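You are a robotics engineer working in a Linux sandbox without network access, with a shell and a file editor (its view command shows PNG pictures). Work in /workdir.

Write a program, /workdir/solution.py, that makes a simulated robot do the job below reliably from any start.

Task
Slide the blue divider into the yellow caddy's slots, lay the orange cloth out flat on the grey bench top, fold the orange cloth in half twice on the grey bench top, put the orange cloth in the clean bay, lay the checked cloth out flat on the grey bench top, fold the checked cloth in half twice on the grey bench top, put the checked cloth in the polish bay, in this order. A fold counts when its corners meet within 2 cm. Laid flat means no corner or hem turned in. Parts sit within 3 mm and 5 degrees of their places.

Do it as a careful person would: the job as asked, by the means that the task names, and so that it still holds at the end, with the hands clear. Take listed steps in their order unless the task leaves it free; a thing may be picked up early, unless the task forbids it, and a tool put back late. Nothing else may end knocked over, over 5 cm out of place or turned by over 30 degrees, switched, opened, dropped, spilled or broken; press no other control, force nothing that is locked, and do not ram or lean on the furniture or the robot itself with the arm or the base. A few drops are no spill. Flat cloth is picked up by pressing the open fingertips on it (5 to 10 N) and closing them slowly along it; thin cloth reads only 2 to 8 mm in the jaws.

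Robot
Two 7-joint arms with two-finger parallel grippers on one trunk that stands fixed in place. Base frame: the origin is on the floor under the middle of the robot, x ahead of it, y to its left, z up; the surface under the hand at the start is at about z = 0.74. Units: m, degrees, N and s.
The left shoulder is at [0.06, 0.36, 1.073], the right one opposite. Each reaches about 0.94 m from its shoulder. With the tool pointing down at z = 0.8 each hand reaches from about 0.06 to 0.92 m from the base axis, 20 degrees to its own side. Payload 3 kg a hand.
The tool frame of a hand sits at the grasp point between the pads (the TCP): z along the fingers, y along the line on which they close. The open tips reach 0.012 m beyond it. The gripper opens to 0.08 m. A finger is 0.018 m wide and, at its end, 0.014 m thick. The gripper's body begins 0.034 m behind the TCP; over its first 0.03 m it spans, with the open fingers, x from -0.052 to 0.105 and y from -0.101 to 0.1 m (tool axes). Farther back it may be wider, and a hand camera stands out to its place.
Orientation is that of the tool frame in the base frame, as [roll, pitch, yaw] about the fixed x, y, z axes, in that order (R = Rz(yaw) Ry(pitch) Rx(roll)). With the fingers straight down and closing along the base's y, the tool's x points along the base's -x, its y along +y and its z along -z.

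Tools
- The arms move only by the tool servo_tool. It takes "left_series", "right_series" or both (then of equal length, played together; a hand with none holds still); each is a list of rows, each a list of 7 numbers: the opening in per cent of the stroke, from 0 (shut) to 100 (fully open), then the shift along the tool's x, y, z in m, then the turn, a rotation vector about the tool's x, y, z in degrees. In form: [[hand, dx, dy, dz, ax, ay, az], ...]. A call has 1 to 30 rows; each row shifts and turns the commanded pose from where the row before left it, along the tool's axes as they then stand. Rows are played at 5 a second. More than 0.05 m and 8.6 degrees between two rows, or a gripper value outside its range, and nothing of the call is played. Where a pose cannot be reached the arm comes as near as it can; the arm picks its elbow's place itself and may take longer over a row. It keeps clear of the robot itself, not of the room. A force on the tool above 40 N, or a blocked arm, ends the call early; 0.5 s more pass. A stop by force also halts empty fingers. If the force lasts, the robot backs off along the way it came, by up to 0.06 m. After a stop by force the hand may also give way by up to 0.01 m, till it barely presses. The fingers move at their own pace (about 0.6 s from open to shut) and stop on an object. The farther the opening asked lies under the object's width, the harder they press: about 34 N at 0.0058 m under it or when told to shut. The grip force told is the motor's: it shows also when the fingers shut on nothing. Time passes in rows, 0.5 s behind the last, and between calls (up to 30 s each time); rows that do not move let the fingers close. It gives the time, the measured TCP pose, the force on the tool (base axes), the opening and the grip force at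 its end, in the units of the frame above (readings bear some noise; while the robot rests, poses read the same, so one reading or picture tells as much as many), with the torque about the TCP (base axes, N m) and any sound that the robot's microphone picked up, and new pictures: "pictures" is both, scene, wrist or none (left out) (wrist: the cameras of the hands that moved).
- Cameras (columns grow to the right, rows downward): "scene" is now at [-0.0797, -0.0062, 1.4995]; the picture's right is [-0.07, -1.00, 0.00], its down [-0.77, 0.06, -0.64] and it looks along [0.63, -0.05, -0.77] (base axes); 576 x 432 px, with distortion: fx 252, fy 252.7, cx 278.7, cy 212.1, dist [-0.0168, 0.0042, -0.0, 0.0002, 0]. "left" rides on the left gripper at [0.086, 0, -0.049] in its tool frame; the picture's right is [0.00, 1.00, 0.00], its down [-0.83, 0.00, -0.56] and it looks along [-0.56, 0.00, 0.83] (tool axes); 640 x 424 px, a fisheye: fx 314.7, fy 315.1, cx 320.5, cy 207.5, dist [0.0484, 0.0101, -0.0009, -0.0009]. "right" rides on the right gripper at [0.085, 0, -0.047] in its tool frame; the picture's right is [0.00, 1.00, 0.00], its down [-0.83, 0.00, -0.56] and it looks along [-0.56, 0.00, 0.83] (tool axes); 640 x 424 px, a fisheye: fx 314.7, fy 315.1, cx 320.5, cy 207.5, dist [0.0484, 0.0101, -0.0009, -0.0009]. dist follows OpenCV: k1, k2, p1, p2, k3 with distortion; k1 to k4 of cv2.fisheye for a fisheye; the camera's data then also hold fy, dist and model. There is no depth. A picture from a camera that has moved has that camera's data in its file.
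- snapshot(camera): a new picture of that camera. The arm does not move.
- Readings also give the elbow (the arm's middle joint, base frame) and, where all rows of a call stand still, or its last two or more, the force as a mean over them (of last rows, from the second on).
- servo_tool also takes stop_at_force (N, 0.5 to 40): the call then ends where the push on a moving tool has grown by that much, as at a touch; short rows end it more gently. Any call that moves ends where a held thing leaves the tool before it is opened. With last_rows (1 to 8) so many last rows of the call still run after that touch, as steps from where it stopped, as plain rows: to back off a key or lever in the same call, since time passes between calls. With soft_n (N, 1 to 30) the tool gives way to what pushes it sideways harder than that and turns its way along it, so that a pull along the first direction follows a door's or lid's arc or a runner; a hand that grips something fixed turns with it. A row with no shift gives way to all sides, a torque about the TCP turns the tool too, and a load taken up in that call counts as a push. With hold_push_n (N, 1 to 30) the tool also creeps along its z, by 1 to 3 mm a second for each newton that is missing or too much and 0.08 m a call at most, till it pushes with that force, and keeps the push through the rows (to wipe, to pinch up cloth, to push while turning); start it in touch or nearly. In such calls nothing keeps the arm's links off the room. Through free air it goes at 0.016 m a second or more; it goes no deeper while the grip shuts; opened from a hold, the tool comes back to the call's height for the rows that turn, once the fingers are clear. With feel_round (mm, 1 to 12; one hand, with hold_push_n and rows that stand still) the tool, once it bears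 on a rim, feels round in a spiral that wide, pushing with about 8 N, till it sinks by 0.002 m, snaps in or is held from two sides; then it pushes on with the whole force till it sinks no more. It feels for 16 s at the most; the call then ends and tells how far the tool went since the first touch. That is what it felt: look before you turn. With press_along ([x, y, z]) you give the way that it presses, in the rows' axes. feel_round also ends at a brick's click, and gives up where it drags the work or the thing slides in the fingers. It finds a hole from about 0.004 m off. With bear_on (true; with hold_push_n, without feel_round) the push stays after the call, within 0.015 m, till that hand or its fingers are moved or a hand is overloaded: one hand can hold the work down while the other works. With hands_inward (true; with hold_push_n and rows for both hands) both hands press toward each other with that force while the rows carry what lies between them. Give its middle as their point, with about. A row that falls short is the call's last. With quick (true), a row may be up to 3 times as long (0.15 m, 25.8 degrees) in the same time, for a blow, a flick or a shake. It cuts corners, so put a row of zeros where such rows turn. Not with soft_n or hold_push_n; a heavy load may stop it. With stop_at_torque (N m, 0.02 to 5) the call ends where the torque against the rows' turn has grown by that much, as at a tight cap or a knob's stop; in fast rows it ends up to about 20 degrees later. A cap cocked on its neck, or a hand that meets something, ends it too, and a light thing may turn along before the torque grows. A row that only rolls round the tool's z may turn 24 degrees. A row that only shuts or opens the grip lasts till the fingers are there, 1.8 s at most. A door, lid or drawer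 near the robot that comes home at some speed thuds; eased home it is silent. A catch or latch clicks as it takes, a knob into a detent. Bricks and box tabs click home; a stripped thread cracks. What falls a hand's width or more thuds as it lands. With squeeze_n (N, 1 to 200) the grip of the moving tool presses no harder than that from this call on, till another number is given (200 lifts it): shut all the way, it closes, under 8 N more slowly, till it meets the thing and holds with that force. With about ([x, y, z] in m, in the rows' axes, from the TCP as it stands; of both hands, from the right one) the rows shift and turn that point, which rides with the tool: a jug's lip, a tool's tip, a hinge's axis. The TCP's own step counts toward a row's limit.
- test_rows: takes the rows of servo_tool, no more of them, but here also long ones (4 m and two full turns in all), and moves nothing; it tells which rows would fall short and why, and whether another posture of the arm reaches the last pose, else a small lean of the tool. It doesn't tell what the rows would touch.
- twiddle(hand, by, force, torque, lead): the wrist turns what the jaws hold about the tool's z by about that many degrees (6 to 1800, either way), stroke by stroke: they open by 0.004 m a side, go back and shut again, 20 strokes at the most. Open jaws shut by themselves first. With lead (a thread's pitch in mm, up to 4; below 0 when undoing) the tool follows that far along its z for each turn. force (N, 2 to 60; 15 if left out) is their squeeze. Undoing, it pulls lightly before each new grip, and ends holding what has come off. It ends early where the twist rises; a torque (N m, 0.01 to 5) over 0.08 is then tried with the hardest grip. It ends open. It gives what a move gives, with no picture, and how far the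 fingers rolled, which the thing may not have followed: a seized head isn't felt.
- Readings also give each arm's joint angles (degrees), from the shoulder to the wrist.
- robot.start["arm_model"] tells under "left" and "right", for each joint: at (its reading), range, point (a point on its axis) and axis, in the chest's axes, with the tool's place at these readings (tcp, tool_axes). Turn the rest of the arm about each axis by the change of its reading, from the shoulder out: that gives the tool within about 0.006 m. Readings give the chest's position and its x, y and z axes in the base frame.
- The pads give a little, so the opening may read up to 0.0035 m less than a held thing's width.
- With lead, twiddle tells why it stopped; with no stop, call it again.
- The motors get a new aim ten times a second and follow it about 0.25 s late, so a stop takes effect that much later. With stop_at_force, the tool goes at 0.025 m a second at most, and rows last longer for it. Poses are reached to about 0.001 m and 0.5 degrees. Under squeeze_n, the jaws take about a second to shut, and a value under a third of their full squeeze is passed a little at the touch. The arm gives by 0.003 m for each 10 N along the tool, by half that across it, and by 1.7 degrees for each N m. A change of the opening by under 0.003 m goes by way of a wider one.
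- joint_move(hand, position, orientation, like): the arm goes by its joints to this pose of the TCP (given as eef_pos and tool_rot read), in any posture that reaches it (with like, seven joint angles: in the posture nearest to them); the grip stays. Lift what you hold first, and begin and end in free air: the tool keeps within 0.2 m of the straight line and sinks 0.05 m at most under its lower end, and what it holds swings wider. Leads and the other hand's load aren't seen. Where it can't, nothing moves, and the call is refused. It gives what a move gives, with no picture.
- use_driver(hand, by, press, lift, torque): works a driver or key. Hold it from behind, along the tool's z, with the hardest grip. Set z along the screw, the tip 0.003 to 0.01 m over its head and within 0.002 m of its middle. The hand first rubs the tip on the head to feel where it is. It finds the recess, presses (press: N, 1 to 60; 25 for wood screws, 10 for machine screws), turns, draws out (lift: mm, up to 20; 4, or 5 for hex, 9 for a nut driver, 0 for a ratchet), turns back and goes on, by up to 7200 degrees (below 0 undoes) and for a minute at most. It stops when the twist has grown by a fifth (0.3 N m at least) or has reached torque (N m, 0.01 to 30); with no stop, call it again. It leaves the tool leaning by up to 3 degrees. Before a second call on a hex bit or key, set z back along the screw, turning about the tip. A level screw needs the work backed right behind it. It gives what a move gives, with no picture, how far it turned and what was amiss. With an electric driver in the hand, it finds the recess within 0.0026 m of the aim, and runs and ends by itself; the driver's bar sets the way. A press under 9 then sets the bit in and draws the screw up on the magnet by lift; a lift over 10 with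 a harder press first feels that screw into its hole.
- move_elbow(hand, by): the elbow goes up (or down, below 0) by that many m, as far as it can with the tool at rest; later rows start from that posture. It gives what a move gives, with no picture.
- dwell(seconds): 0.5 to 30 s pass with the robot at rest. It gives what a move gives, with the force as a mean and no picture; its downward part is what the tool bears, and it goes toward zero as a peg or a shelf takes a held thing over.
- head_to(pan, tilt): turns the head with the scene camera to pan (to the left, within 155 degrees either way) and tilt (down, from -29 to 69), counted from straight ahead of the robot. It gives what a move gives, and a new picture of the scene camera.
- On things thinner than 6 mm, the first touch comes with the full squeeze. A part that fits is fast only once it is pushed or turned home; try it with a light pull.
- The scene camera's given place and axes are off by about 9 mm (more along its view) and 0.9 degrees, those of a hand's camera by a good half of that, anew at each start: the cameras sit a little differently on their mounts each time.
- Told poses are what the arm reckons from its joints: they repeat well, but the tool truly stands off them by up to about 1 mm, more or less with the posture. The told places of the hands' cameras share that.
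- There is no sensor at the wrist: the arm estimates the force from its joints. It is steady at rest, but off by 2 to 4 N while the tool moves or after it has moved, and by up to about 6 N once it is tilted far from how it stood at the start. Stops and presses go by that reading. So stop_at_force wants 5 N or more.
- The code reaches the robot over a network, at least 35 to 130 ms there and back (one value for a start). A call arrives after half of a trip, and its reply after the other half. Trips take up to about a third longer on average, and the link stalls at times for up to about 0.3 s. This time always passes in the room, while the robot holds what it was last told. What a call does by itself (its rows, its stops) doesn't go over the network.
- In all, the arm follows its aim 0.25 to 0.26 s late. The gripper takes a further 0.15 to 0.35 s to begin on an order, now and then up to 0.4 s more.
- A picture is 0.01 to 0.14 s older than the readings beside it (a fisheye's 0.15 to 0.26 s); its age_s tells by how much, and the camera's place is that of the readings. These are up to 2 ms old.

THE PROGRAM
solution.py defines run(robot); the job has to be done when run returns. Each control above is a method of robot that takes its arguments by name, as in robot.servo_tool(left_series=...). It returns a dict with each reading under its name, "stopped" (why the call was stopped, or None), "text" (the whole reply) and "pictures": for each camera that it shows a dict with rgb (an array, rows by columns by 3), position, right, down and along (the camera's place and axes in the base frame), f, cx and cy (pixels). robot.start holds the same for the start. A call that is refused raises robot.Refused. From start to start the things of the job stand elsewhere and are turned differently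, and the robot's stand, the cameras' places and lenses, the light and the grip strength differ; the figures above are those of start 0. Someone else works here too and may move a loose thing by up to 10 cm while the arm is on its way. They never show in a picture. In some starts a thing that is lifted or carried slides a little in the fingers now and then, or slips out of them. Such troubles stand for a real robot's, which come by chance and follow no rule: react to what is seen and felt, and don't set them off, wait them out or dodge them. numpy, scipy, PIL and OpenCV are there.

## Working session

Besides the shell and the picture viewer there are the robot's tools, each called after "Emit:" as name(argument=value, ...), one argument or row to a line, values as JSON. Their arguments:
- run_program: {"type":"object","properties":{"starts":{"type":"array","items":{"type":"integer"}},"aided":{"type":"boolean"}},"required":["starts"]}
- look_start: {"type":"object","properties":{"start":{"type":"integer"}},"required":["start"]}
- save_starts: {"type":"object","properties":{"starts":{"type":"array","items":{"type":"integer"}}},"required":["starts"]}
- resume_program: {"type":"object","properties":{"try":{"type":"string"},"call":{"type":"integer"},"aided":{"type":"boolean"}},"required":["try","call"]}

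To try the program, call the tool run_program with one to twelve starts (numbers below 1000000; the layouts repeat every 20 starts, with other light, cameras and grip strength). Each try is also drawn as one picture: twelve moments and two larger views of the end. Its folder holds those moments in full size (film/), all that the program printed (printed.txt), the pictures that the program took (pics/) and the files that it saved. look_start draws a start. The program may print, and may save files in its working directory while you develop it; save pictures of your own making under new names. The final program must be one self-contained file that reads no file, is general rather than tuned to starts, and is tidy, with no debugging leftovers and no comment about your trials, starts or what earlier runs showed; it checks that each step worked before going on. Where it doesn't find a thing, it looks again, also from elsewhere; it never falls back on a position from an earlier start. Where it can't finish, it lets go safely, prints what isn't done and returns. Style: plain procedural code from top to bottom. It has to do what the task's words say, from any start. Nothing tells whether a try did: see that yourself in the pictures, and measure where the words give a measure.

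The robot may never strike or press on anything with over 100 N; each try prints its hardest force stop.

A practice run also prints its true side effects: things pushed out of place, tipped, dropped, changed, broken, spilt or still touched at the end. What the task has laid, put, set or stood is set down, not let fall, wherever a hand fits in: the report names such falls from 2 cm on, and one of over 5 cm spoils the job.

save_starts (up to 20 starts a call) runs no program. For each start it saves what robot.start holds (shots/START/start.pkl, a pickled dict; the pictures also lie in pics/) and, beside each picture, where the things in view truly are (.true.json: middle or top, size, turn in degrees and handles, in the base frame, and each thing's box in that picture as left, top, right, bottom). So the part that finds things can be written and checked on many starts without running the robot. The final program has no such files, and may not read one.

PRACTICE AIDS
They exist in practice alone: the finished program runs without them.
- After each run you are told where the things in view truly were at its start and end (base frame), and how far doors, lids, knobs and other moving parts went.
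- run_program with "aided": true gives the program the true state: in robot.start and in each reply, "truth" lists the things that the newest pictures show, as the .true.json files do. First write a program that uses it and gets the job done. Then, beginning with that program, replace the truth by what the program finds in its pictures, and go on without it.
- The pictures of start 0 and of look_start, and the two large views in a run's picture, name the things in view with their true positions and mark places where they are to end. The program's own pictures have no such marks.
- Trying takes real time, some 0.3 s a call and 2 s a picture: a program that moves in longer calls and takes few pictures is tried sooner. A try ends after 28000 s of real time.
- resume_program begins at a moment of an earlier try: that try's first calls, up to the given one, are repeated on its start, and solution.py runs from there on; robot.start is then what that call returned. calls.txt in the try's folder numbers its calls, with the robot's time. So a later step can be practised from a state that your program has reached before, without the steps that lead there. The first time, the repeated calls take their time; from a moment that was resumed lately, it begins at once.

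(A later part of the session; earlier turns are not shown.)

```bash
cd /workdir && python3 dev/t_h.py 067,068,069 | cut -c1-150
```

```text
069 152/06 ora H0 0.98 x 11 w 2.9/10.1 -> 2.6/9.9 | low [-77, -71] far 197 | 0.72 0.99
068 203/08 che H0 0.98 x 11 w 2.4/2.4 -> 2.4/2.4 | low [-93, -92] far 173 | 0.70 0.98
069 157/15 che H0 0.58 x 12 w 2.2/2.4 -> 2.2/2.2 | low [-62, -79] far 196 | 0.76 0.97
069 151/20 che H0 0.98 x 12 w 2.5/2.3 -> 2.5/2.3 | low [-87, -85] far 173 | 0.69 0.99
069 154/15 che H0 0.64 x 12 w 10.9/3.4 -> 10.9/3.4 | low [-693, -739] far 145 | 0.03 0.03
069 159/25 che H0 0.98 x 12 w 2.3/2.5 -> 2.3/2.3 | low [-84, -93] far 164 | 0.64 0.98
069 159/35 che H0 0.99 x 12 w 4.1/5.2 -> 3.1/2.3 | low [-83, -89] far 166 | 0.65 0.98
069 157/04 ora H0 0.70 x 12 w 2.8/10.4 -> 2.8/7.6 | low [-59, -51] far 209 | 0.73 0.95
069 148/06 ora H0 0.97 x 12 w 3.1/2.5 -> 2.5/2.5 | low [-81, -95] far 184 | 0.67 0.99
069 159/21 che H0 0.98 x 12 w 5.2/2.5 -> 2.3/2.3 | low [-79, -95] far 167 | 0.64 0.98
068 200/07 che H0 0.93 x 12 w 2.2/1.9 -> 2.2/1.9 | low [-79, -72] far 189 | 0.69 0.97
069 157/23 che H0 0.64 x 12 w 2.4/2.8 -> 2.4/2.4 | low [-66, -66] far 197 | 0.76 0.97
069 150/12 che H0 0.90 x 12 w 2.9/2.4 -> 2.7/2.4 | low [-99, -86] far 173 | 0.66 0.69
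069 159/39 che H0 0.98 x 12 w 2.7/5.8 -> 2.7/2.3 | low [-94, -80] far 169 | 0.65 0.98
069 151/15 che H0 0.94 x 12 w 2.3/2.3 -> 2.3/2.3 | low [-87, -96] far 169 | 0.71 0.98
069 159/37 che H0 0.98 x 12 w 4.0/2.5 -> 2.3/2.5 | low [-86, -83] far 170 | 0.66 0.98
069 157/06 ora H0 0.95 x 12 w 2.4/8.8 -> 2.4/8.4 | low [-69, -68] far 201 | 0.73 0.98
069 152/16 che H0 0.62 x 12 w 2.4/11.0 -> 2.4/10.3 | low [13, 1] far  96 | 0.44 0.43
069 159/31 che H0 0.99 x 12 w 6.3/4.9 -> 2.5/2.3 | low [-94, -93] far 163 | 0.64 0.98
069 154/07 ora H0 0.78 x 12 w 3.4/2.7 -> 3.1/2.7 | low [-84, -80] far 188 | 0.68 0.70
069 159/41 che H0 0.98 x 12 w 2.3/2.3 -> 2.3/2.3 | low [-93, -85] far 165 | 0.65 0.99
068 211/10 che H0 0.96 x 12 w 2.4/2.4 -> 2.4/2.4 | low [2, 3] far 180 | 0.63 0.65
069 159/19 che H0 0.97 x 13 w 6.1/2.3 -> 2.2/2.2 | low [-91, -81] far 168 | 0.65 0.98
069 159/45 che H0 0.99 x 13 w 5.0/2.3 -> 2.7/2.3 | low [-86, -82] far 168 | 0.65 0.99
069 157/37 che H0 0.94 x 13 w 3.0/2.2 -> 3.0/2.2 | low [-82, -81] far 189 | 0.73 0.98
069 158/14 che H0 0.98 x 13 w 3.1/2.7 -> 2.7/2.7 | low [-84, -96] far 168 | 0.71 0.98
069 155/17 ora H0 0.98 x 13 w 2.2/2.5 -> 2.2/2.5 | low [-87, -79] far 184 | 0.67 0.99
068 206/08 che H0 0.75 x 13 w 3.8/2.3 -> 3.4/2.3 | low [-177, -178] far  90 | 0.40 0.81
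068 207/10 che H0 0.62 x 13 w 10.8/3.0 -> 9.9/3.0 | low [-54, -72] far 195 | 0.73 0.95
068 211/12 che H0 0.65 x 13 w 2.7/2.4 -> 2.4/2.1 | low [-98, -108] far 163 | 0.62 0.98
069 159/23 che H0 0.98 x 13 w 5.0/2.3 -> 2.3/2.2 | low [-92, -88] far 163 | 0.64 0.98
069 150/33 che H0 0.97 x 13 w 2.3/2.4 -> 2.3/2.5 | low [-81, -94] far 180 | 0.68 0.71
069 158/17 che H0 0.97 x 13 w 2.9/2.3 -> 2.7/2.4 | low [-96, -84] far 170 | 0.71 0.99
069 152/22 che H0 0.90 x 13 w 2.2/3.3 -> 2.2/3.1 | low [-107, -85] far 162 | 0.67 0.75
068 211/08 che H0 0.62 x 13 w 2.1/3.0 -> 2.1/2.7 | low [-53, -55] far 209 | 0.75 0.96
068 208/10 che H0 0.69 x 13 w 2.4/2.4 -> 2.4/2.4 | low [-60, -67] far 202 | 0.79 0.95
069 158/19 che H0 0.99 x 13 w 2.2/2.3 -> 2.2/2.2 | low [-92, -79] far 176 | 0.70 0.99
069 155/15 ora H0 0.93 x 13 w 10.0/10.0 -> 9.2/10.0 | low [-68, -68] far 201 | 0.73 0.98
069 156/10 ora H0 0.99 x 13 w 2.4/2.4 -> 2.4/2.4 | low [-86, -68] far 185 | 0.70 1.00
068 210/07 che H0 0.84 x 13 w 2.3/10.1 -> 2.3/3.9 | low [-109, -92] far 158 | 0.55 0.58
069 159/33 che H0 0.98 x 13 w 2.5/2.3 -> 2.3/2.3 | low [-84, -88] far 169 | 0.66 0.99
069 151/18 che H0 0.96 x 13 w 5.3/2.3 -> 2.1/2.3 | low [-89, -84] far 174 | 0.73 0.98
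069 158/12 che H0 0.96 x 13 w 2.3/3.6 -> 2.3/3.2 | low [-75, -89] far 173 | 0.68 0.98
069 153/12 che H0 0.94 x 13 w 2.5/2.2 -> 2.2/1.9 | low [-103, -85] far 170 | 0.66 0.98
069 156/12 ora H0 1.00 x 14 w 2.4/2.4 -> 2.4/2.4 | low [-79, -79] far 185 | 0.69 1.00
069 158/21 che H0 0.99 x 14 w 2.4/2.4 -> 2.4/2.3 | low [-85, -77] far 184 | 0.73 0.99
069 159/29 che H0 0.98 x 14 w 2.3/2.3 -> 2.3/2.2 | low [-88, -83] far 172 | 0.65 0.99
067 137/50 ora H0 0.97 x 16 w 2.2/8.6 -> 2.2/2.6 | low [-67, -78] far 196 | 0.73 0.98
067 144/06 ora H0 0.97 x 16 w 2.4/10.0 -> 2.4/9.7 | low [-83, -67] far 198 | 0.72 0.99
067 144/21 che H0 0.99 x 16 w 4.6/4.4 -> 3.1/2.4 | low [-81, -68] far 186 | 0.73 0.99
067 144/23 che H0 0.99 x 17 w 2.6/2.2 -> 2.6/2.2 | low [-75, -69] far 189 | 0.72 0.99
067 138/25 ora H0 0.97 x 17 w 8.5/2.5 -> 2.3/2.3 | low [-80, -81] far 192 | 0.70 0.99
067 141/06 ora H0 0.98 x 18 w 9.5/2.3 -> 8.8/2.3 | low [-90, -68] far 196 | 0.69 0.99
067 141/43 che H0 0.96 x 18 w 2.5/2.3 -> 2.5/2.3 | low [-86, -96] far 186 | 0.70 0.98
067 139/10 ora H0 0.99 x 18 w 2.4/2.4 -> 2.4/2.4 | low [-81, -66] far 196 | 0.72 0.99
067 136/20 che H0 0.97 x 18 w 8.4/2.4 -> 2.9/2.2 | low [-79, -76] far 191 | 0.76 0.98
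067 146/06 ora H0 0.98 x 19 w 4.8/2.4 -> 2.4/2.4 | low [3, 3] far 199 | 0.75 0.74
067 145/38 che H0 0.97 x 19 w 2.9/2.9 -> 2.6/2.6 | low [-68, -76] far 195 | 0.75 0.97
067 147/06 ora H0 0.97 x 19 w 2.4/2.4 -> 2.4/2.4 | low [-67, -81] far 201 | 0.73 0.99
067 143/06 ora H0 0.98 x 20 w 8.3/5.3 -> 2.3/2.3 | low [-81, -77] far 196 | 0.69 0.98
067 142/07 ora H0 0.99 x 20 w 2.2/2.4 -> 2.2/2.4 | low [-82, -66] far 193 | 0.70 0.99
067 146/22 ora H0 0.98 x 21 w 5.1/2.4 -> 2.4/2.4 | low [3, 3] far 187 | 0.73 0.73
067 140/06 ora H0 0.97 x 21 w 2.2/2.2 -> 2.2/2.2 | low [-81, -71] far 195 | 0.71 0.99
067 146/61 che H0 0.97 x 21 w 2.9/9.9 -> 2.4/3.1 | low [-71, -68] far 195 | 0.78 0.99
067 139/24 che H0 0.96 x 21 w 2.3/2.8 -> 2.3/2.8 | low [-77, -72] far 191 | 0.70 0.98
067 146/46 ora H0 0.98 x 21 w 2.4/2.4 -> 2.4/2.4 | low [-60, -79] far 194 | 0.72 0.98
067 147/52 che H0 0.98 x 22 w 2.4/2.4 -> 2.4/2.4 | low [-75, -79] far 184 | 0.72 0.98
067 141/18 che H0 0.96 x 22 w 2.3/2.9 -> 2.5/2.9 | low [-90, -108] far 174 | 0.67 0.98
067 137/17 ora H0 0.98 x 22 w 2.2/2.4 -> 2.2/2.4 | low [4, 4] far 187 | 0.72 0.71
067 147/48 che H0 0.97 x 22 w 2.4/2.4 -> 2.4/2.4 | low [-75, -79] far 185 | 0.73 0.98
067 142/35 ora H0 0.98 x 22 w 2.4/2.4 -> 2.4/2.4 | low [-80, -80] far 185 | 0.69 0.98
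067 137/15 ora H0 0.99 x 22 w 2.2/2.4 -> 2.2/2.2 | low [-79, -71] far 191 | 0.70 0.98
067 143/46 che H0 0.93 x 23 w 2.3/2.3 -> 2.3/2.3 | low [-79, -80] far 186 | 0.71 0.96
067 141/26 che H0 0.96 x 23 w 2.3/2.3 -> 2.3/2.2 | low [-81, -92] far 184 | 0.70 0.98
067 143/71 che H0 0.95 x 23 w 2.3/4.0 -> 2.3/2.3 | low [-86, -64] far 189 | 0.70 0.98
067 146/52 ora H0 0.99 x 23 w 2.4/2.4 -> 2.4/2.4 | low [-63, -74] far 194 | 0.72 0.98
067 147/61 che H0 0.98 x 23 w 2.4/2.4 -> 2.4/2.4 | low [-73, -79] far 186 | 0.72 0.97
067 143/58 che H0 0.97 x 25 w 2.3/5.3 -> 2.3/2.3 | low [3, 4] far 189 | 0.77 0.74
067 137/13 ora H0 0.94 x 25 w 2.4/2.4 -> 2.2/2.2 | low [-72, -69] far 191 | 0.72 0.99
067 147/50 che H0 0.98 x 26 w 2.4/2.4 -> 2.4/2.4 | low [-79, -55] far 193 | 0.75 0.98
067 146/33 ora H0 0.94 x 26 w 5.1/2.4 -> 2.9/2.4 | low [5, 16] far 192 | 0.79 0.78
067 139/69 che H0 0.95 x 26 w 2.3/2.4 -> 2.2/2.3 | low [-78, -64] far 196 | 0.71 0.97
067 147/57 che H0 0.94 x 27 w 2.4/2.4 -> 2.4/2.4 | low [-69, -69] far 187 | 0.76 0.97
067 142/50 che H0 0.96 x 27 w 2.4/2.9 -> 2.4/2.6 | low [-66, -59] far 200 | 0.79 0.98
067 139/37 che H0 0.96 x 27 w 2.2/2.4 -> 2.2/2.3 | low [-73, -67] far 189 | 0.68 0.98
067 140/16 che H0 0.94 x 28 w 2.2/2.2 -> 2.2/2.2 | low [-67, -63] far 195 | 0.73 0.97
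067 143/27 che H0 0.96 x 28 w 2.3/2.3 -> 2.0/2.3 | low [-72, -78] far 188 | 0.71 0.97
067 138/08 ora H0 0.94 x 29 w 8.5/2.3 -> 2.8/2.3 | low [6, 6] far 206 | 0.80 0.79
067 147/59 che H0 0.97 x 29 w 2.4/2.4 -> 2.4/2.4 | low [-70, -54] far 199 | 0.76 0.98
067 146/13 ora H0 0.96 x 29 w 2.4/2.4 -> 2.4/2.4 | low [3, 2] far 206 | 0.74 0.74
067 144/17 che H0 0.97 x 29 w 7.5/2.2 -> 2.6/2.2 | low [10, 7] far 194 | 0.83 0.81
067 139/60 che H0 0.96 x 30 w 2.6/2.4 -> 2.6/2.3 | low [4, 19] far 193 | 0.75 0.79
067 145/34 che H0 0.92 x 30 w 2.4/2.4 -> 2.4/2.4 | low [17, 14] far 193 | 0.84 0.77
067 147/46 che H0 0.95 x 30 w 2.4/2.0 -> 2.4/2.0 | low [-67, -50] far 202 | 0.76 0.97
067 146/10 ora H0 0.95 x 30 w 2.4/2.4 -> 2.4/2.4 | low [2, 3] far 196 | 0.74 0.73
067 146/44 ora H0 0.95 x 31 w 2.6/5.5 -> 2.4/2.4 | low [-60, -61] far 201 | 0.74 0.98
067 138/12 ora H0 0.91 x 31 w 2.8/2.5 -> 2.8/2.5 | low [11, 6] far 197 | 0.77 0.73
067 142/64 che H0 0.96 x 31 w 2.6/2.4 -> 2.6/2.4 | low [11, 3] far 192 | 0.84 0.78
067 147/30 che H0 0.93 x 31 w 3.2/3.2 -> 3.2/3.2 | low [3, 8] far 193 | 0.83 0.79
067 145/17 che H0 0.94 x 32 w 2.4/10.8 -> 2.4/10.6 | low [3, 2] far 196 | 0.79 0.73
067 142/60 che H0 0.96 x 33 w 2.6/2.4 -> 2.4/2.4 | low [1, 14] far 197 | 0.83 0.80
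067 142/33 ora H0 0.93 x 33 w 2.2/2.2 -> 2.2/2.2 | low [-59, -74] far 191 | 0.70 0.98
067 141/22 che H0 0.98 x 34 w 2.3/7.6 -> 2.3/3.6 | low [-3, 2] far 107 | 0.53 0.50
067 147/24 che H0 0.93 x 34 w 2.4/2.4 -> 2.4/2.4 | low [19, 15] far 201 | 0.82 0.77
067 146/50 ora H0 0.93 x 36 w 2.4/2.6 -> 2.4/2.6 | low [-54, -67] far 199 | 0.73 0.99
067 143/50 che H0 0.93 x 37 w 2.0/2.3 -> 2.0/2.3 | low [18, 13] far 195 | 0.81 0.78
067 143/66 che H0 0.92 x 37 w 2.3/6.9 -> 2.3/2.3 | low [2, 2] far 194 | 0.75 0.72
067 147/64 che H0 0.93 x 42 w 2.4/3.2 -> 2.4/3.2 | low [3, 10] far 188 | 0.79 0.74
067 137/66 che H0 0.86 x 47 w 2.7/3.0 -> 2.7/2.9 | low [6, 3] far 185 | 0.74 0.68
067 146/15 ora H0 0.74 x 52 w 2.4/2.4 -> 2.4/2.4 | low [3, 3] far 224 | 0.73 0.73
067 146/16 ora H0 0.73 x 52 w 2.4/2.4 -> 2.4/2.4 | low [3, 3] far 219 | 0.73 0.71
067 137/41 ora H0 0.78 x 52 w 3.8/3.0 -> 3.5/2.9 | low [7, 12] far 184 | 0.64 0.64
067 146/24 ora H0 0.73 x 52 w 4.8/2.4 -> 2.6/2.2 | low [11, 5] far 219 | 0.73 0.61
067 137/10 ora H0 0.84 x 52 w 2.2/9.9 -> 2.2/9.9 | low [11, 6] far 226 | 0.79 0.78
067 137/08 ora H0 0.83 x 52 w 2.2/2.6 -> 2.1/2.6 | low [6, 10] far 216 | 0.84 0.84
067 143/60 che H0 0.74 x 53 w 2.3/2.3 -> 2.3/2.3 | low [2, 5] far 224 | 0.80 0.78
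067 145/14 che H0 0.81 x 53 w 2.4/2.4 -> 2.4/2.4 | low [4, 3] far 193 | 0.75 0.69
067 145/21 che H0 0.83 x 54 w 4.6/2.4 -> 2.4/2.4 | low [3, 3] far 221 | 0.89 0.83
069 159/16 che H2 0.77 x 11 w 8.8/4.9 -> 3.2/4.1 | low [-131, -116] far 126 | 0.51 0.97
067 138/04 ora H2 0.79 x 11 w 3.7/5.5 -> 3.0/2.3 | low [-67, -67] far 204 | 0.73 0.98
069 149/11 che H2 0.90 x 12 w 3.5/3.5 -> 2.4/2.4 | low [-60, -51] far 215 | 0.81 0.98
067 146/25 ora H2 0.73 x 12 w 4.2/8.1 -> 3.7/4.4 | low [-65, -113] far 165 | 0.61 0.99
067 139/52 che H2 0.83 x 12 w 2.6/10.1 -> 2.6/9.7 | low [-65, -67] far 204 | 0.74 0.99
069 155/04 ora H2 0.80 x 12 w 2.2/2.2 -> 2.2/2.2 | low [-39, -60] far 215 | 0.79 0.98
067 145/23 che H2 0.83 x 12 w 1.9/3.8 -> 1.9/1.9 | low [-27, -34] far 234 | 0.89 0.99
067 141/41 che H2 0.86 x 12 w 2.5/2.3 -> 2.3/2.3 | low [-52, -51] far 223 | 0.81 0.96
067 145/19 che H2 0.73 x 12 w 9.8/11.5 -> 9.8/8.6 | low [4, 4] far 212 | 0.90 0.83
067 138/15 ora H2 0.87 x 12 w 2.3/2.3 -> 2.3/2.3 | low [-57, -68] far 203 | 0.74 0.97
067 143/62 che H2 0.78 x 12 w 9.2/3.0 -> 2.6/3.0 | low [-42, -31] far 221 | 0.86 0.97
067 139/62 che H2 0.79 x 12 w 3.4/3.7 -> 3.4/3.4 | low [-117, -139] far 133 | 0.49 0.97
069 158/04 ora H2 0.85 x 12 w 2.6/2.7 -> 2.6/2.7 | low [-62, -68] far 205 | 0.73 0.97
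067 137/69 che H2 0.72 x 12 w 2.6/2.2 -> 2.4/2.2 | low [-65, -62] far 204 | 0.81 0.97
067 142/58 che H2 0.86 x 12 w 2.4/2.2 -> 2.4/2.2 | low [-58, -61] far 200 | 0.78 0.96
067 147/32 che H2 0.79 x 12 w 2.8/3.6 -> 2.8/3.6 | low [-120, -117] far 138 | 0.58 0.77
067 136/11 ora H2 0.77 x 12 w 2.4/2.2 -> 2.4/2.2 | low [-56, -67] far 202 | 0.73 0.98
067 144/19 che H2 0.81 x 12 w 2.6/3.2 -> 2.6/3.2 | low [-119, -109] far 146 | 0.62 0.99
067 143/15 ora H2 0.75 x 12 w 2.3/5.3 -> 2.3/2.3 | low [-66, -66] far 204 | 0.72 0.96
067 143/52 che H2 0.78 x 12 w 3.3/10.6 -> 3.0/9.6 | low [-19, -117] far 173 | 0.73 0.95
067 146/35 ora H2 0.78 x 12 w 11.0/10.8 -> 10.6/3.3 | low [8, 13] far 223 | 0.81 0.79
067 141/04 ora H2 0.79 x 12 w 9.4/2.3 -> 2.7/2.3 | low [-67, -52] far 214 | 0.75 0.98
067 141/16 che H2 0.75 x 12 w 2.3/2.5 -> 2.3/2.3 | low [-69, -64] far 199 | 0.76 0.96
069 152/04 ora H2 0.73 x 12 w 2.4/2.6 -> 2.4/2.4 | low [-67, -66] far 204 | 0.73 0.98
067 142/31 ora H2 0.76 x 12 w 2.4/2.2 -> 2.4/2.2 | low [-60, -60] far 191 | 0.70 0.93
067 143/56 che H2 0.90 x 12 w 2.3/2.3 -> 2.3/2.3 | low [-56, -67] far 202 | 0.77 0.97
067 143/68 che H2 0.72 x 12 w 3.6/2.3 -> 3.3/2.3 | low [-20, -122] far 164 | 0.68 0.95
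069 148/14 che H2 0.73 x 12 w 2.5/2.5 -> 2.5/2.5 | low [-65, -67] far 199 | 0.79 0.98
069 151/04 ora H2 0.72 x 12 w 4.8/2.5 -> 2.3/2.5 | low [-78, -60] far 197 | 0.71 0.97
068 205/06 che H2 0.58 x 12 w 2.2/2.5 -> 2.2/2.5 | low [-44, -58] far 216 | 0.83 0.98
069 159/04 ora H2 0.79 x 12 w 2.3/2.5 -> 2.3/2.5 | low [-38, -57] far 219 | 0.79 0.98
067 139/22 che H2 0.85 x 12 w 2.3/2.2 -> 2.3/2.2 | low [-61, -65] far 202 | 0.72 0.96
067 138/34 che H2 0.79 x 12 w 5.7/2.5 -> 2.3/2.5 | low [-56, -62] far 201 | 0.75 0.96
069 150/30 che H2 0.74 x 12 w 10.0/2.3 -> 2.7/2.3 | low [-62, -80] far 191 | 0.73 0.74
067 138/10 ora H2 0.79 x 12 w 6.7/5.3 -> 3.0/1.8 | low [-110, 4] far 187 | 0.71 0.91
067 136/18 che H2 0.77 x 12 w 6.0/9.8 -> 2.4/3.4 | low [-73, -65] far 197 | 0.78 0.97
067 137/48 ora H2 0.84 x 12 w 8.6/2.2 -> 2.9/2.2 | low [-88, -92] far 176 | 0.62 0.97
067 143/04 ora H2 0.73 x 12 w 4.6/2.3 -> 2.3/2.3 | low [-67, -65] far 203 | 0.72 0.98
067 147/04 ora H2 0.77 x 12 w 2.4/2.4 -> 2.4/2.4 | low [-64, -68] far 207 | 0.73 0.97
067 136/08 ora H2 0.82 x 12 w 5.5/4.1 -> 2.2/2.2 | low [3, 12] far 175 | 0.70 0.83
069 159/27 che H2 0.98 x 12 w 2.5/2.3 -> 2.3/2.3 | low [-52, -51] far 208 | 0.78 0.98
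067 139/35 che H2 0.79 x 12 w 3.2/3.2 -> 2.9/2.8 | low [-60, -66] far 192 | 0.72 0.96
069 158/32 che H2 0.87 x 12 w 2.3/2.4 -> 2.3/2.4 | low [-54, -65] far 203 | 0.79 0.98
067 145/36 che H2 0.77 x 12 w 4.3/4.3 -> 3.6/2.9 | low [-122, -115] far 146 | 0.58 0.97
067 139/08 ora H2 0.81 x 12 w 4.6/3.1 -> 2.8/3.1 | low [-93, -89] far 177 | 0.64 0.99
067 142/48 che H2 0.84 x 12 w 2.4/2.9 -> 2.4/2.9 | low [-52, -65] far 200 | 0.78 0.96
067 138/23 ora H2 0.74 x 13 w 5.3/2.5 -> 2.3/2.3 | low [-66, -67] far 204 | 0.72 0.97
067 144/15 che H2 0.89 x 13 w 2.6/2.6 -> 2.6/2.4 | low [-59, -59] far 197 | 0.72 0.97
069 153/04 ora H2 0.76 x 13 w 2.2/2.5 -> 2.2/2.5 | low [-40, -61] far 216 | 0.78 0.97
069 159/47 che H2 0.99 x 13 w 10.4/4.1 -> 8.5/2.3 | low [-47, -55] far 208 | 0.78 0.98
067 142/62 che H2 0.80 x 13 w 4.8/7.9 -> 3.8/4.3 | low [-87, -132] far 143 | 0.59 0.96
067 146/17 ora H2 0.73 x 13 w 6.4/7.9 -> 2.6/2.9 | low [3, 3] far 189 | 0.71 0.73
067 142/05 ora H2 0.97 x 13 w 2.2/2.9 -> 2.2/2.9 | low [-63, -67] far 200 | 0.74 0.99
067 143/42 che H2 0.88 x 13 w 2.3/2.3 -> 2.3/2.3 | low [-66, -63] far 197 | 0.74 0.95
067 147/26 che H2 0.77 x 13 w 2.8/2.0 -> 2.8/1.6 | low [-10, -99] far 186 | 0.78 0.74
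067 146/20 ora H2 0.94 x 13 w 2.4/2.4 -> 2.4/2.4 | low [-62, -48] far 204 | 0.75 0.98
069 148/04 ora H2 0.82 x 13 w 2.5/2.5 -> 2.5/2.5 | low [-49, -58] far 217 | 0.77 0.97
067 142/16 ora H2 0.89 x 13 w 2.4/2.4 -> 2.4/2.4 | low [-83, -60] far 191 | 0.70 0.98
067 140/04 ora H2 0.76 x 13 w 2.2/2.4 -> 2.2/2.4 | low [-61, -66] far 206 | 0.73 0.97
069 156/04 ora H2 0.71 x 13 w 2.4/3.6 -> 2.4/3.6 | low [-58, -59] far 200 | 0.67 0.87
069 156/08 ora H2 0.83 x 13 w 2.4/2.0 -> 2.4/2.0 | low [-72, -94] far 183 | 0.67 0.99
069 155/26 che H2 0.76 x 13 w 2.2/2.2 -> 2.2/2.2 | low [-63, -56] far 200 | 0.75 0.97
067 143/25 che H2 0.80 x 13 w 4.6/5.9 -> 2.3/2.3 | low [-46, -66] far 206 | 0.78 0.96
069 150/05 ora H2 0.56 x 13 w 10.3/2.3 -> 2.6/2.3 | low [-50, -76] far 200 | 0.73 0.97
068 201/10 che H2 0.74 x 13 w 2.1/6.5 -> 2.1/2.1 | low [-54, -68] far 201 | 0.75 0.96
068 209/09 che H2 0.83 x 13 w 2.1/2.1 -> 1.9/1.9 | low [-108, -119] far 156 | 0.62 0.98
067 137/04 ora H2 0.76 x 13 w 2.2/3.8 -> 2.2/3.5 | low [-62, -65] far 202 | 0.67 0.88
067 137/20 ora H2 0.76 x 13 w 2.2/2.2 -> 2.2/2.2 | low [-39, -60] far 213 | 0.77 0.97
067 146/04 ora H2 0.76 x 13 w 2.4/2.4 -> 2.4/2.4 | low [-55, -52] far 217 | 0.77 0.98
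067 144/04 ora H2 0.73 x 13 w 2.4/2.4 -> 2.4/2.4 | low [-58, -56] far 211 | 0.76 0.97
067 137/24 ora H2 0.94 x 13 w 2.2/9.9 -> 2.2/9.9 | low [-68, -57] far 206 | 0.74 0.98
067 142/66 che H2 0.78 x 13 w 7.0/7.2 -> 2.6/2.4 | low [-108, -68] far 164 | 0.66 0.96
067 145/04 ora H2 0.83 x 13 w 2.4/2.4 -> 2.4/2.4 | low [-48, -65] far 211 | 0.76 0.98
069 149/04 ora H2 0.78 x 13 w 2.4/2.4 -> 2.4/2.4 | low [-40, -58] far 219 | 0.79 0.97
067 147/66 che H2 0.74 x 13 w 3.2/3.2 -> 3.2/2.8 | low [-134, -133] far 134 | 0.56 0.70
069 159/43 che H2 0.99 x 13 w 2.3/2.3 -> 2.3/2.3 | low [-47, -50] far 205 | 0.78 0.99
069 151/13 che H2 0.56 x 13 w 2.3/3.2 -> 2.3/2.9 | low [-35, -63] far 207 | 0.79 0.94
068 202/06 che H2 0.90 x 14 w 2.2/2.4 -> 2.2/2.4 | low [-49, -54] far 215 | 0.82 0.97
067 137/73 che H2 0.97 x 35 w 2.2/2.4 -> 2.2/2.2 | low [2, 4] far 208 | 0.78 0.88
069 157/49 che H3 0.69 x 12 w 2.2/2.2 -> 2.2/2.2 | low [-94, -87] far 178 | 0.71 0.97
```

```bash
cd /workdir && python3 dev/t_line.py 069
```

```text
148  ##DIVIDER 59##V 3:.28P^[2.8/2] 4:.82^[2/2]H2 5:.77S 6:.97[3.1/2]H0 7:.67S 8:.99 <F1[2/2] 9:ok5> <F2[3.6]d[4.2] 10:ok8>[3.4][4.2] STOWED9 ##ORANGE 349## 11:.28V 12:.31P[2/3.9] 13:.47P[2/3.4] 14:.73[2/2]H2 15:.79S 16:.98 <F1[2/2] 17:ok4> <F2[3.4]d[4.5] 18:ok10>[3.4][3.9] STOWED13 ##CHECKED 605## t=605 

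149  ##DIVIDER 58##V 3:.28P^[3.0/3.5] 4:.78[2/2]H2 5:.79S 6:.97 <F1[2/2] 7:ok5> <F2~[7]d[3.8] 8:ok11>[5.4][4.3] STOWED12 ##ORANGE 285## 9:.28V 10:.29P[5.1/2] 11:.90[3.5/3.5]H2 12:.81S 13:.98 <F1[2/2] 14:ok4> <F2[8]R 15:ok4>[8]R 16:BAD4> U.47[5.4/5.1]~~~~~~~ t=703 

150  ##DIVIDER 60##V 3:.29D*[2] 4:.40P[2.6/2] 5:.56P[10/2]H9 6:.73S 7:.97 <F1[2/2] 8:ok5> <F2[3.7]d[4.0] 9:ok10>[3.2][3.9] STOWED9 ##ORANGE 314## 10:.28V 11:.36P[2/2] 12:.90[2.9/2]H0 13:.66S*~ 14:.69S*~ 15:.70S*~ 16:.71S*~ 17:.77S 18:.99 <F1[2/2] 19:ok13> <F2~[3.4]d[3.5] 20:BAD13> U.26[2/5.0] 22:.21P~[0/0] 23:.21P[8/11] 24:.15P[10/10] 25:.22P^[4.4/4.3] 26:.22D[2] 27:.34P[2.7/2] 28:.63 29:.61P[2/2] 30:.74[10/2]H2 31:.73S*~ 32:.74S 33:.97[2/2]H0 34:.68S*~ 35:.71S*~ 36:.73S*~ 37:.82S 38:.99 <F1[2/2] 39:ok6> <F2[3.5]d[3.3] 40:BAD16> U.27^[4.5/12] 42:.19P[3.1/3.0] 43:.19P[4.1/3.6] 44:.15P[4.0/4.1] 45:.21P^^[3.3/4.8] 46:.23P[2.7/8] 47:.25D[3.6] 48:.34P[2/2] 49:.45P[3.0/3.1] 50:.48~~ 51:.47P[2/8] t=1400 

151  ##DIVIDER 160##V 3:.28P[2.9/2] 4:.72[4.8/2]H2 5:.71S 6:.97 <F1[2/2] 7:ok5> <F2[10]R 8:ok5>[6]d[4.0] 9:ok17>[6][3.8] STOWED10 ##ORANGE 408## 10:.30V 11:.32P[3.8/2] 12:.55 13:.56P^^[2/3.2]H9 14:.79S 15:.94[2/2]H0 16:.71S 17:.98 18:.96[5.3/2]H0 19:.73S 20:.98^[2/2]H0 21:.69S 22:.99 <F1[2/2] 23:ok21> <F2[6]d[4.4] 24:ok28>[4.6][4.2] STOWED26 ##CHECKED 802## t=802 

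152  ##DIVIDER 58##V 3:.29P[2.6/2] 4:.73^[2/2.6]H2 5:.73S 6:.98[2.9/10]H0 7:.72S 8:.99 <F1[2/2] 9:ok3> <F2^[3.3]d[4.2] 10:ok14>[3.1][3.7] STOWED11 ##ORANGE 363## 11:.30V 12:.31P[3.7/0] 13:.31P[3.5/2] 14:.53P^[2.6/2] 15:.62 16:.62[2/11]H0 17:.44P***[2.9/2] 18:.43 19:.41P*[2.9/2.6] 20:.51 21:.52P[2/8] 22:.90[2/3.3]H0 23:.67S*~ 24:.75S 25:.98 <F1[2/2] 26:ok25> <F2[3.5]d[4.2] 27:ok31>[2.9][4.0] STOWED14 ##CHECKED 842## t=842 

153  ##DIVIDER 60##V 3:.28P[2/2] 4:.76[2/2]H2 5:.78S 6:.97 <F1[2/2] 7:ok5> <F2[3.4]d[4.0] 8:ok14>[3.7][3.4] STOWED14 ##ORANGE 285## 9:.30V 10:.31P[2/2] 11:.72P[2/2] 12:.94[2/2]H0 13:.66S 14:.98 <F1[2/2] 15:ok4> <F2[3.7]d[4.0] 16:ok9>[3.7][3.4] STOWED12 ##CHECKED 533## t=533 

154  ##DIVIDER 85##V 3:.29P[2/2] 4:.75 5:.76 6:.76 7:.78[3.4/2.7]H0 8:.68S*~ 9:.70S 10:.99 <F1[2/2] 11:ok5> <F2[4.1]d[4.8] 12:ok14>[3.7][4.4] STOWED11 ##ORANGE 364## 13:.28V 14:.36P[3.7/3.1] 15:.64^[11/3.4]H0~~ 18:.03 20:.03~~~~ t=668 

155  ##DIVIDER 58##V 3:.28P~[8/2] 4:.80[2/2]H2 5:.79S 6:.98 <F1[2/2] 7:ok7> <F2[3.5]d[10] 8:BAD94> U.30[4.0/3.0] 10:.19P[4.0/3.2] 11:.23P^[6/9] 12:.30P[4.5/2] 13:.52 14:.54P[2/3.0] 15:.93[10/10]H0 16:.73S 17:.98[2/2]H0 18:.67S 19:.99 <F1[2/2] 20:ok14> <F2[3.2]d[3.7] 21:ok19>[3.0][3.5] STOWED17 ##ORANGE 618## 22:.28V 23:.30P[4.0/3.7] 24:.44 25:.44P[2/3.0] 26:.76[2/2]H2 27:.75S 28:.97 <F1[2/2] 29:ok12> <F2[3.2]d[4.3] 30:ok10>[2.7][3.7] STOWED16 ##CHECKED 882## t=882 

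156  ##DIVIDER 60##V 3:.29P[3.2/2] 4:.71^[2/3.6]H2 5:.67S 6:.87 7:.86[10/0]H2 8:.83^[2/2]H2 9:.67S 10:.99^[2/2]H0 11:.70S 12:1.00[2/2]H0 13:.69S 14:1.00 <F1[2/2] 15:ok14> <F2[3.2]d[3.6] 16:ok17>[3.2][3.6] STOWED24 ##ORANGE 511## 17:.29V 18:.32P[2/0] 19:.32P[3.6/2] 20:.56P[4.0/2] 21:.65 22:.64[2/7]H0~~~~~~ t=862 

157  ##DIVIDER 57##V 3:.28P[3.2/2] 4:.70P[2.8/10]H9 5:.73S 6:.95[2/9]H0 7:.73S 8:.98 <F1[2.8/2.8] 9:ok3> <F2[5.2]d[4.0] 10:ok10>[3.6][4.0] STOWED8 ##ORANGE 355## 11:.28V 12:.29P[4.0/0] 13:.30P[4.8/0] 14:.30P^[4.6/3.6] 15:.58P^[2/2]H9 16:.76S 17:.97 <F1[2/2] 18:ok18> <F2[3.6]d[8] 19:BAD99> U.30[4.8/3.0] 21:.22P^[2.8/3.6] 22:.61 23:.64P[2/2.8]H9 24:.76S 25:.97 <F1[2/2] 26:ok6> <F2[4.0]d[4.4] 27:ok18>[3.6][0][0] 28:BAD17> U.24^[9/4.8] 30:.23P[4.0/0] 31:.23P^[3.4/0] 32:.23P[3.8/0] 33:.23P[4.0/2] 34:.31P[10/9] 35:.47 36:.46P[9/2] 37:.94^[3.0/2]H0 38:.73S 39:.98 <F1[2/2] 40:ok13> <F2[4.8]d[2]d[2.6]d[3.2] 41:BAD50> U.28[10/4.2] 43:.45P[2/2.8] 44:.52D[4.4] 45:.36P[3.2/3.2] 46:.45 47:.47P^[2/3.0] 48:.69 49:.69P[2/2]H9 50:.71S 51:.97 <F1[2/2] 52:ok5> <F2[5.2]d[4.2] 53:ok9>[4.8][4.2] STOWED10 ##CHECKED 1501## t=1501 

158  ##DIVIDER 61##V 3:.30P~[2.6/2] 4:.85[2.6/2.7]H2 5:.73S 6:.97 <F1[2/2] 7:ok4> <F2[3.5]d[4.0] 8:ok16>[3.9][3.9] STOWED10 ##ORANGE 294## 9:.30V 10:.32P^[2/2.7] 11:.53P[2/3.9] 12:.96[2/3.6]H0 13:.68S 14:.98[3.1/2.7]H0 15:.71S 16:.98 17:.97[2.9/2]H0 18:.71S 19:.99[2/2]H0 20:.70S 21:.99[2/2]H0 22:.73S 23:.99 <F1[2/2] 24:ok14> <F2[3.9]d[4.3] 25:BAD25> U.27[11/11] 27:.47P[2/3.5] 28:.52P[2/10] 29:.68 30:.68 31:.67P[3.3/2.9] 32:.87^[2/2]H2 33:.79S 34:.98 <F1[2/2] 35:ok7> <F2[3.5]d[3.9] 36:ok25>[3.9][3.9] STOWED15 ##CHECKED 1081## t=1081 

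159  ##DIVIDER 106##V 3:.28P~[3.2/2] 4:.79[2/2]H2 5:.79S 6:.98 <F1[2/2] 7:ok4> <F2[6]d[4.0] 8:ok9>[6][4.7] STOWED12 ##ORANGE 327## 9:.29V 10:.32P[2/7]^~! 11:.22P[4.3/3.8]^! 12:.19V 13:.21P[5.2/5.2] 14:.63P[2/7] 15:.79 16:.77[9/4.9]H2 17:.51S 18:.97 19:.97[6/2]H0 20:.65S 21:.98[5.2/2]H0 22:.64S 23:.98[5.0/2]H0 24:.64S 25:.98[2/2]H0 26:.64S 27:.98*[2/2]H2 28:.78S 29:.98[2/2]H0 30:.65S 31:.99[6/4.9]H0 32:.64S 33:.98[2/2]H0 34:.66S 35:.99[4.1/5.2]H0 36:.65S 37:.98[4.0/2]H0 38:.66S 39:.98[2.7/6]H0 40:.65S 41:.98^[2/2]H0 42:.65S 43:.99^[2/2]H2 44:.78S 45:.99[5.0/2]H0 46:.65S 47:.99*[10/4.1]H2 48:.78S 49:.98[2/2]H0 50:.64S t=1415 
```

```bash
cd /workdir && cat dev/t_ear.py && python3 dev/t_ear.py 069 | cut -c1-900
```

```text
# per cloth: pinches near each own corner, and how far each corner is turned in at near-flat looks
import sys,re,glob,json,pickle,os,numpy as np
os.chdir('/tmp'); G={}; exec(open('/workdir/solution.py').read(),G)
def C(l): return np.array(json.loads(re.search(r'(\[\[.*?\]\])',l).group(1)),float)
for f in sorted(glob.glob('/workdir/runs/%s_start*/log.txt'%sys.argv[1])):
    L=open(f).read().split('\n'); st=re.search(r'start(\d+)',f).group(1); out={'ora':[],'che':[]}; kind='C'
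    for i,l in enumerate(L):
        if l.startswith('look'): look=l[4:6]
        if l.strip().startswith('seen'): c=C(l); nm=l.split()[1]
        if l.startswith('pair'): kind='P'
        if l.startswith('draw'): kind='D'
        if l.startswith('try hem'): kind='H'
        if l.startswith('FOLD_'): kind='F'
        if l.startswith('pinch') and kind in 'PDH':
            for p,w in re.findall(r'[LR] (\[.*?\]) F\[.*?\] w([\d.]+)',l):
                d=np.linalg.norm(c[:,:2]-1000*np.array(json.loads(p))[:2],axis=1); k=d.argmin()
                if d[k]<30: out[nm].append('%s%d@%.0f'%(kind.lower(),k,d[k]))
        if 'flat?' in l:
            d=pickle.load(open(f[:-7]+'top%s.pkl'%look,'rb'))
            q,_,_=G['measure'](d['outline'],np.full(2,0.274))
            off=np.linalg.norm(c[:,None,:2]-1000*q[None],axis=2).min(1)
            out[nm].append('['+' '.join('%d'%o if o>=11 else '.' for o in off)+']')
        if l.startswith('FOLDED') and float(re.search(r'PAIRS \[(.*)\]',l).group(1).split()[2])>200:
            out[nm].append('<%s>'%re.search(r'PAIRS \[(.*)\]',l).group(1).split()[1][:-1])
    for k in out: print(st,k,' '.join(out[k]))
148 ora p2@21 p3@23 [. . . .] [. . . .] <5>
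148 che p2@22 p3@24 [. . . 12] <4>
149 ora p2@20 p3@22 [. . . .] <5>
149 che p2@21 p3@25 [. . . .] <4> <4> <4>
150 ora p3@29 [. . . .] <5>
150 che p1@22 p0@19 [13 . . .] [. . . .] <13> p0@18 p1@20 p2@15 p2@7 p2@28 d3@6 p2@20 p1@22 [. . . .] [. . . .] <6> p1@23 p1@13 p1@12 p1@20 p2@15 d2@19 p2@18 p3@21 p1@29 p0@22 p3@30 p0@20
151 ora p2@17 p3@22 [. . . .] <5> <5>
151 che p2@22 p3@24 [. . . 62] [. . . 25] [. . . 24] [. . . 19] h3@30 [. . . .] <21>
152 ora p2@17 p3@22 [. . . .] [. . . .] <3>
152 che p2@20 p3@21 p1@25 p0@22 h1@26 p2@21 p0@22 p3@23 p0@20 p2@24 p3@21 [. . . 13] h3@21 [. . . .] <25>
153 ora p2@18 p3@24 [. . . .] <5>
153 che p2@25 p3@24 p1@23 p0@26 [. . . .] [. . . .] <4>
154 ora p2@22 p3@20 [. . . .] <5>
154 che p2@22 h1@24
155 ora p2@19 p3@23 [. . . .] <7> p2@14 p1@28 p1@14 p0@24 p3@24 p0@20 [. 12 . .] [. 12 . .] [. . . .] <14>
155 che p2@23 p3@22 [. . . .] <12>
156 ora p2@17 p3@20 h0@23 h0@23 [. . . 11] [. . . 14] [. . . .] <14>
156 che p2@22 p3@23 p2@25 p1@19 p0@21
157 ora p2@16 p3@23 [15 . . .] [. . . .] <3>
157 che p2@19 p3@23 p2@28 [. . . .] <18> p2@21 [. . . .] <6> p0@20 p3@23 p1@22 p3@30 p1@6 p1@8 p3@21 p2@19 p3@27 [. . . .] [. . . .] <13> p2@25 p1@23 p2@25 p1@22 [. . . .] <5>
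158 ora p2@21 p3@29 [. . . .] <4>
158 che p2@23 p3@24 p0@15 [. . . 11] h0@30 [. 16 . .] [. 14 . 14] [. 14 . 14] [. 13 . .] h1@29 [. . . 15] [. . . .] <14> p2@21 p3@22 p0@25 p0@24 p3@16 [. . . .] <7>
159 ora p2@19 p3@23 [. . . .] <4>
159 che p2@23 p0@22 p3@13 p2@16 p0@19 p1@28 h2@24 h1@15 [. . 13 21] [. . 11 24] [. 19 . 23] [. . . 19] [. 18 . 22] [. . . 19] [. . . 20] [. . . 21] [. . . 18] [. 18 . 22] [. . . 19] [. 18 . 22] [. . . 17] [. 17 . 20] h3@28 [. 17 . 22] [. . . 18] [. . . 17]
```

```bash
cd /workdir && grep -E "^(look|state|   flat|    seen|try hem|pinch|pair|hem|slide)" runs/069_start159/log.txt | sed -n '/look16/,/look24/p' | cut -c1-220; ls runs/069_start159 | head -30; ls shots | head -30
```

```text
look16 #235 t=520(1498) elb 0.29 [50, 16, -16, 88, -15, 90, -54]
    seen che [[716, -233, 741], [509, -249, 762], [507, -16, 745], [629, 9, 741]] open 0.78 top 0.762 sides [209, 234, 125, 257]
state checked share 0.77 stalled 0 open 0.78
hems [13. 50. 13. 91.] [ 8. 49.  4. 90.]
try hem 2 off true [34. 52.]
pinch #238 t=535(1555) | L [0.4911, -0.0336, 0.7543] F[0.3, 0.1, 7.6] w8.8 | R [0.5232, -0.2549, 0.7549] F[1.4, 0.1, 11.8] w4.9 elb 0.26 [25, 28, -9, 139, 17, 14, -98]
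hem 2
look17 #248 t=555(1622) elb 0.23 [38, -1, 6, 110, -17, 88, -43]
    seen che [[494, -239, 741], [352, -239, 624], [325, 13, 609], [451, 14, 741]] open 0.55 top 0.755 sides [184, 254, 182, 257]
state checked share 0.51 stalled 1 open 0.55
slide
look18 #254 t=569(1657) elb 0.31 [43, 23, -9, 78, -16, 93, -56]
    seen che [[704, -239, 741], [428, -256, 741], [416, 13, 758], [662, 16, 741]] open 0.99 top 0.758 sides [277, 270, 247, 258]
state checked share 0.97 stalled 1 open 0.99
   flat? blunt 16.7 stray 4.1 [268. 267. 272. 275.] true [22.  7.  5. 13.]
hems [22.  8. 13. 12.] [14. 12. 19. 16.]
try hem 1 off true [8. 7.]
look19 #262 t=588(1689) elb 0.27 [30, 16, 6, 88, -20, 91, -51]
    seen che [[472, -288, 741], [423, -26, 741], [691, 23, 758], [722, -216, 741]] open 0.98 top 0.758 sides [267, 273, 242, 260]
state checked share 0.97 stalled 0 open 0.98
   flat? blunt 16.9 stray 5.8 [272. 270. 265. 277.] true [12. 24.  4.  5.]
hems [19. 19. 11. 11.] [ 9. 27. 16. 19.]
try hem 0 off true [ 4. 12.]
pinch #265 t=604(1726) | L [0.6582, 0.0023, 0.754] F[-2.6, -0.6, 5.6] w6.1 | R [0.6896, -0.2144, 0.7542] F[4.0, 1.1, 7.0] w2.3 elb 0.23 [8, 45, 5, 103, -6, 33, -81]
hem 0
look20 #275 t=624(1778) elb 0.24 [18, -1, 25, 110, -16, 88, -44]
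    seen che [[508, -281, 741], [520, -17, 760], [348, 15, 659], [334, -230, 649]] open 0.68 top 0.76 sides [265, 202, 246, 203]
state checked share 0.65 stalled 1 open 0.68
slide
look21 #285 t=644(1826) elb 0.27 [22, 20, 14, 83, -24, 92, -52]
    seen che [[682, -282, 741], [694, -22, 749], [437, 22, 741], [428, -234, 749]] open 1.0 top 0.75 sides [260, 261, 256, 259]
state checked share 0.98 stalled 1 open 1.0
   flat? blunt 12.5 stray 4.6 [268. 268. 276. 277.] true [20.  5. 24.  2.]
hems [ 3. 19.  9. 19.] [-2. 19. 16. 28.]
try hem 0 off true [13.  6.]
pinch #288 t=659(1939) | L [0.6612, -0.0253, 0.7541] F[0.1, 1.3, 4.4] w5.2 | R [0.6461, -0.2595, 0.7539] F[0.5, 0.8, 6.3] w2.5 elb 0.20 [2, 39, 8, 115, -11, 27, -70]
hem 0
look22 #298 t=680(2012) elb 0.24 [12, -2, 31, 111, -17, 87, -44]
    seen che [[345, -252, 645], [341, 6, 661], [518, 25, 753], [508, -229, 741]] open 0.68 top 0.753 sides [259, 200, 254, 191]
state checked share 0.64 stalled 2 open 0.68
slide
look23 #306 t=697(2047) elb 0.27 [21, 22, 19, 80, -25, 94, -49]
    seen che [[422, -256, 741], [424, 14, 741], [694, 26, 751], [683, -231, 741]] open 1.0 top 0.751 sides [270, 270, 257, 262]
state checked share 0.98 stalled 2 open 1.0
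   flat? blunt 12.7 stray 3.2 [272. 272. 269. 273.] true [ 3. 20.  3.  6.]
hems [ 8. 15.  5. 16.] [ 1. 15.  4. 10.]
try hem 0 off true [ 5. 11.]
pinch #311 t=716(2091) | L [0.6558, 0.0071, 0.7538] F[-1.3, -1.8, 5.7] w5.0 | R [0.6516, -0.2224, 0.7542] F[1.3, 0.9, 6.9] w2.3 elb 0.25 [16, 40, -2, 112, 3, 28, -78]
hem 0
look24 #321 t=737(2160) elb 0.23 [29, -1, 14, 110, -17, 88, -44]
calls.txt
film
film.png
log.txt
pics
printed.txt
solution.py
top01.pkl
top01.png
top02.pkl
top02.png
top03.pkl
top03.png
top04.pkl
top04.png
top05.pkl
top05.png
top06.pkl
top06.png
top07.pkl
top07.png
top08.pkl
top08.png
top09.pkl
top09.png
top10.pkl
top10.png
top11.pkl
top11.png
top12.pkl
0
1
10
11
12
13
14
15
16
17
18
19
2
3
4
5
6
7
8
9
```

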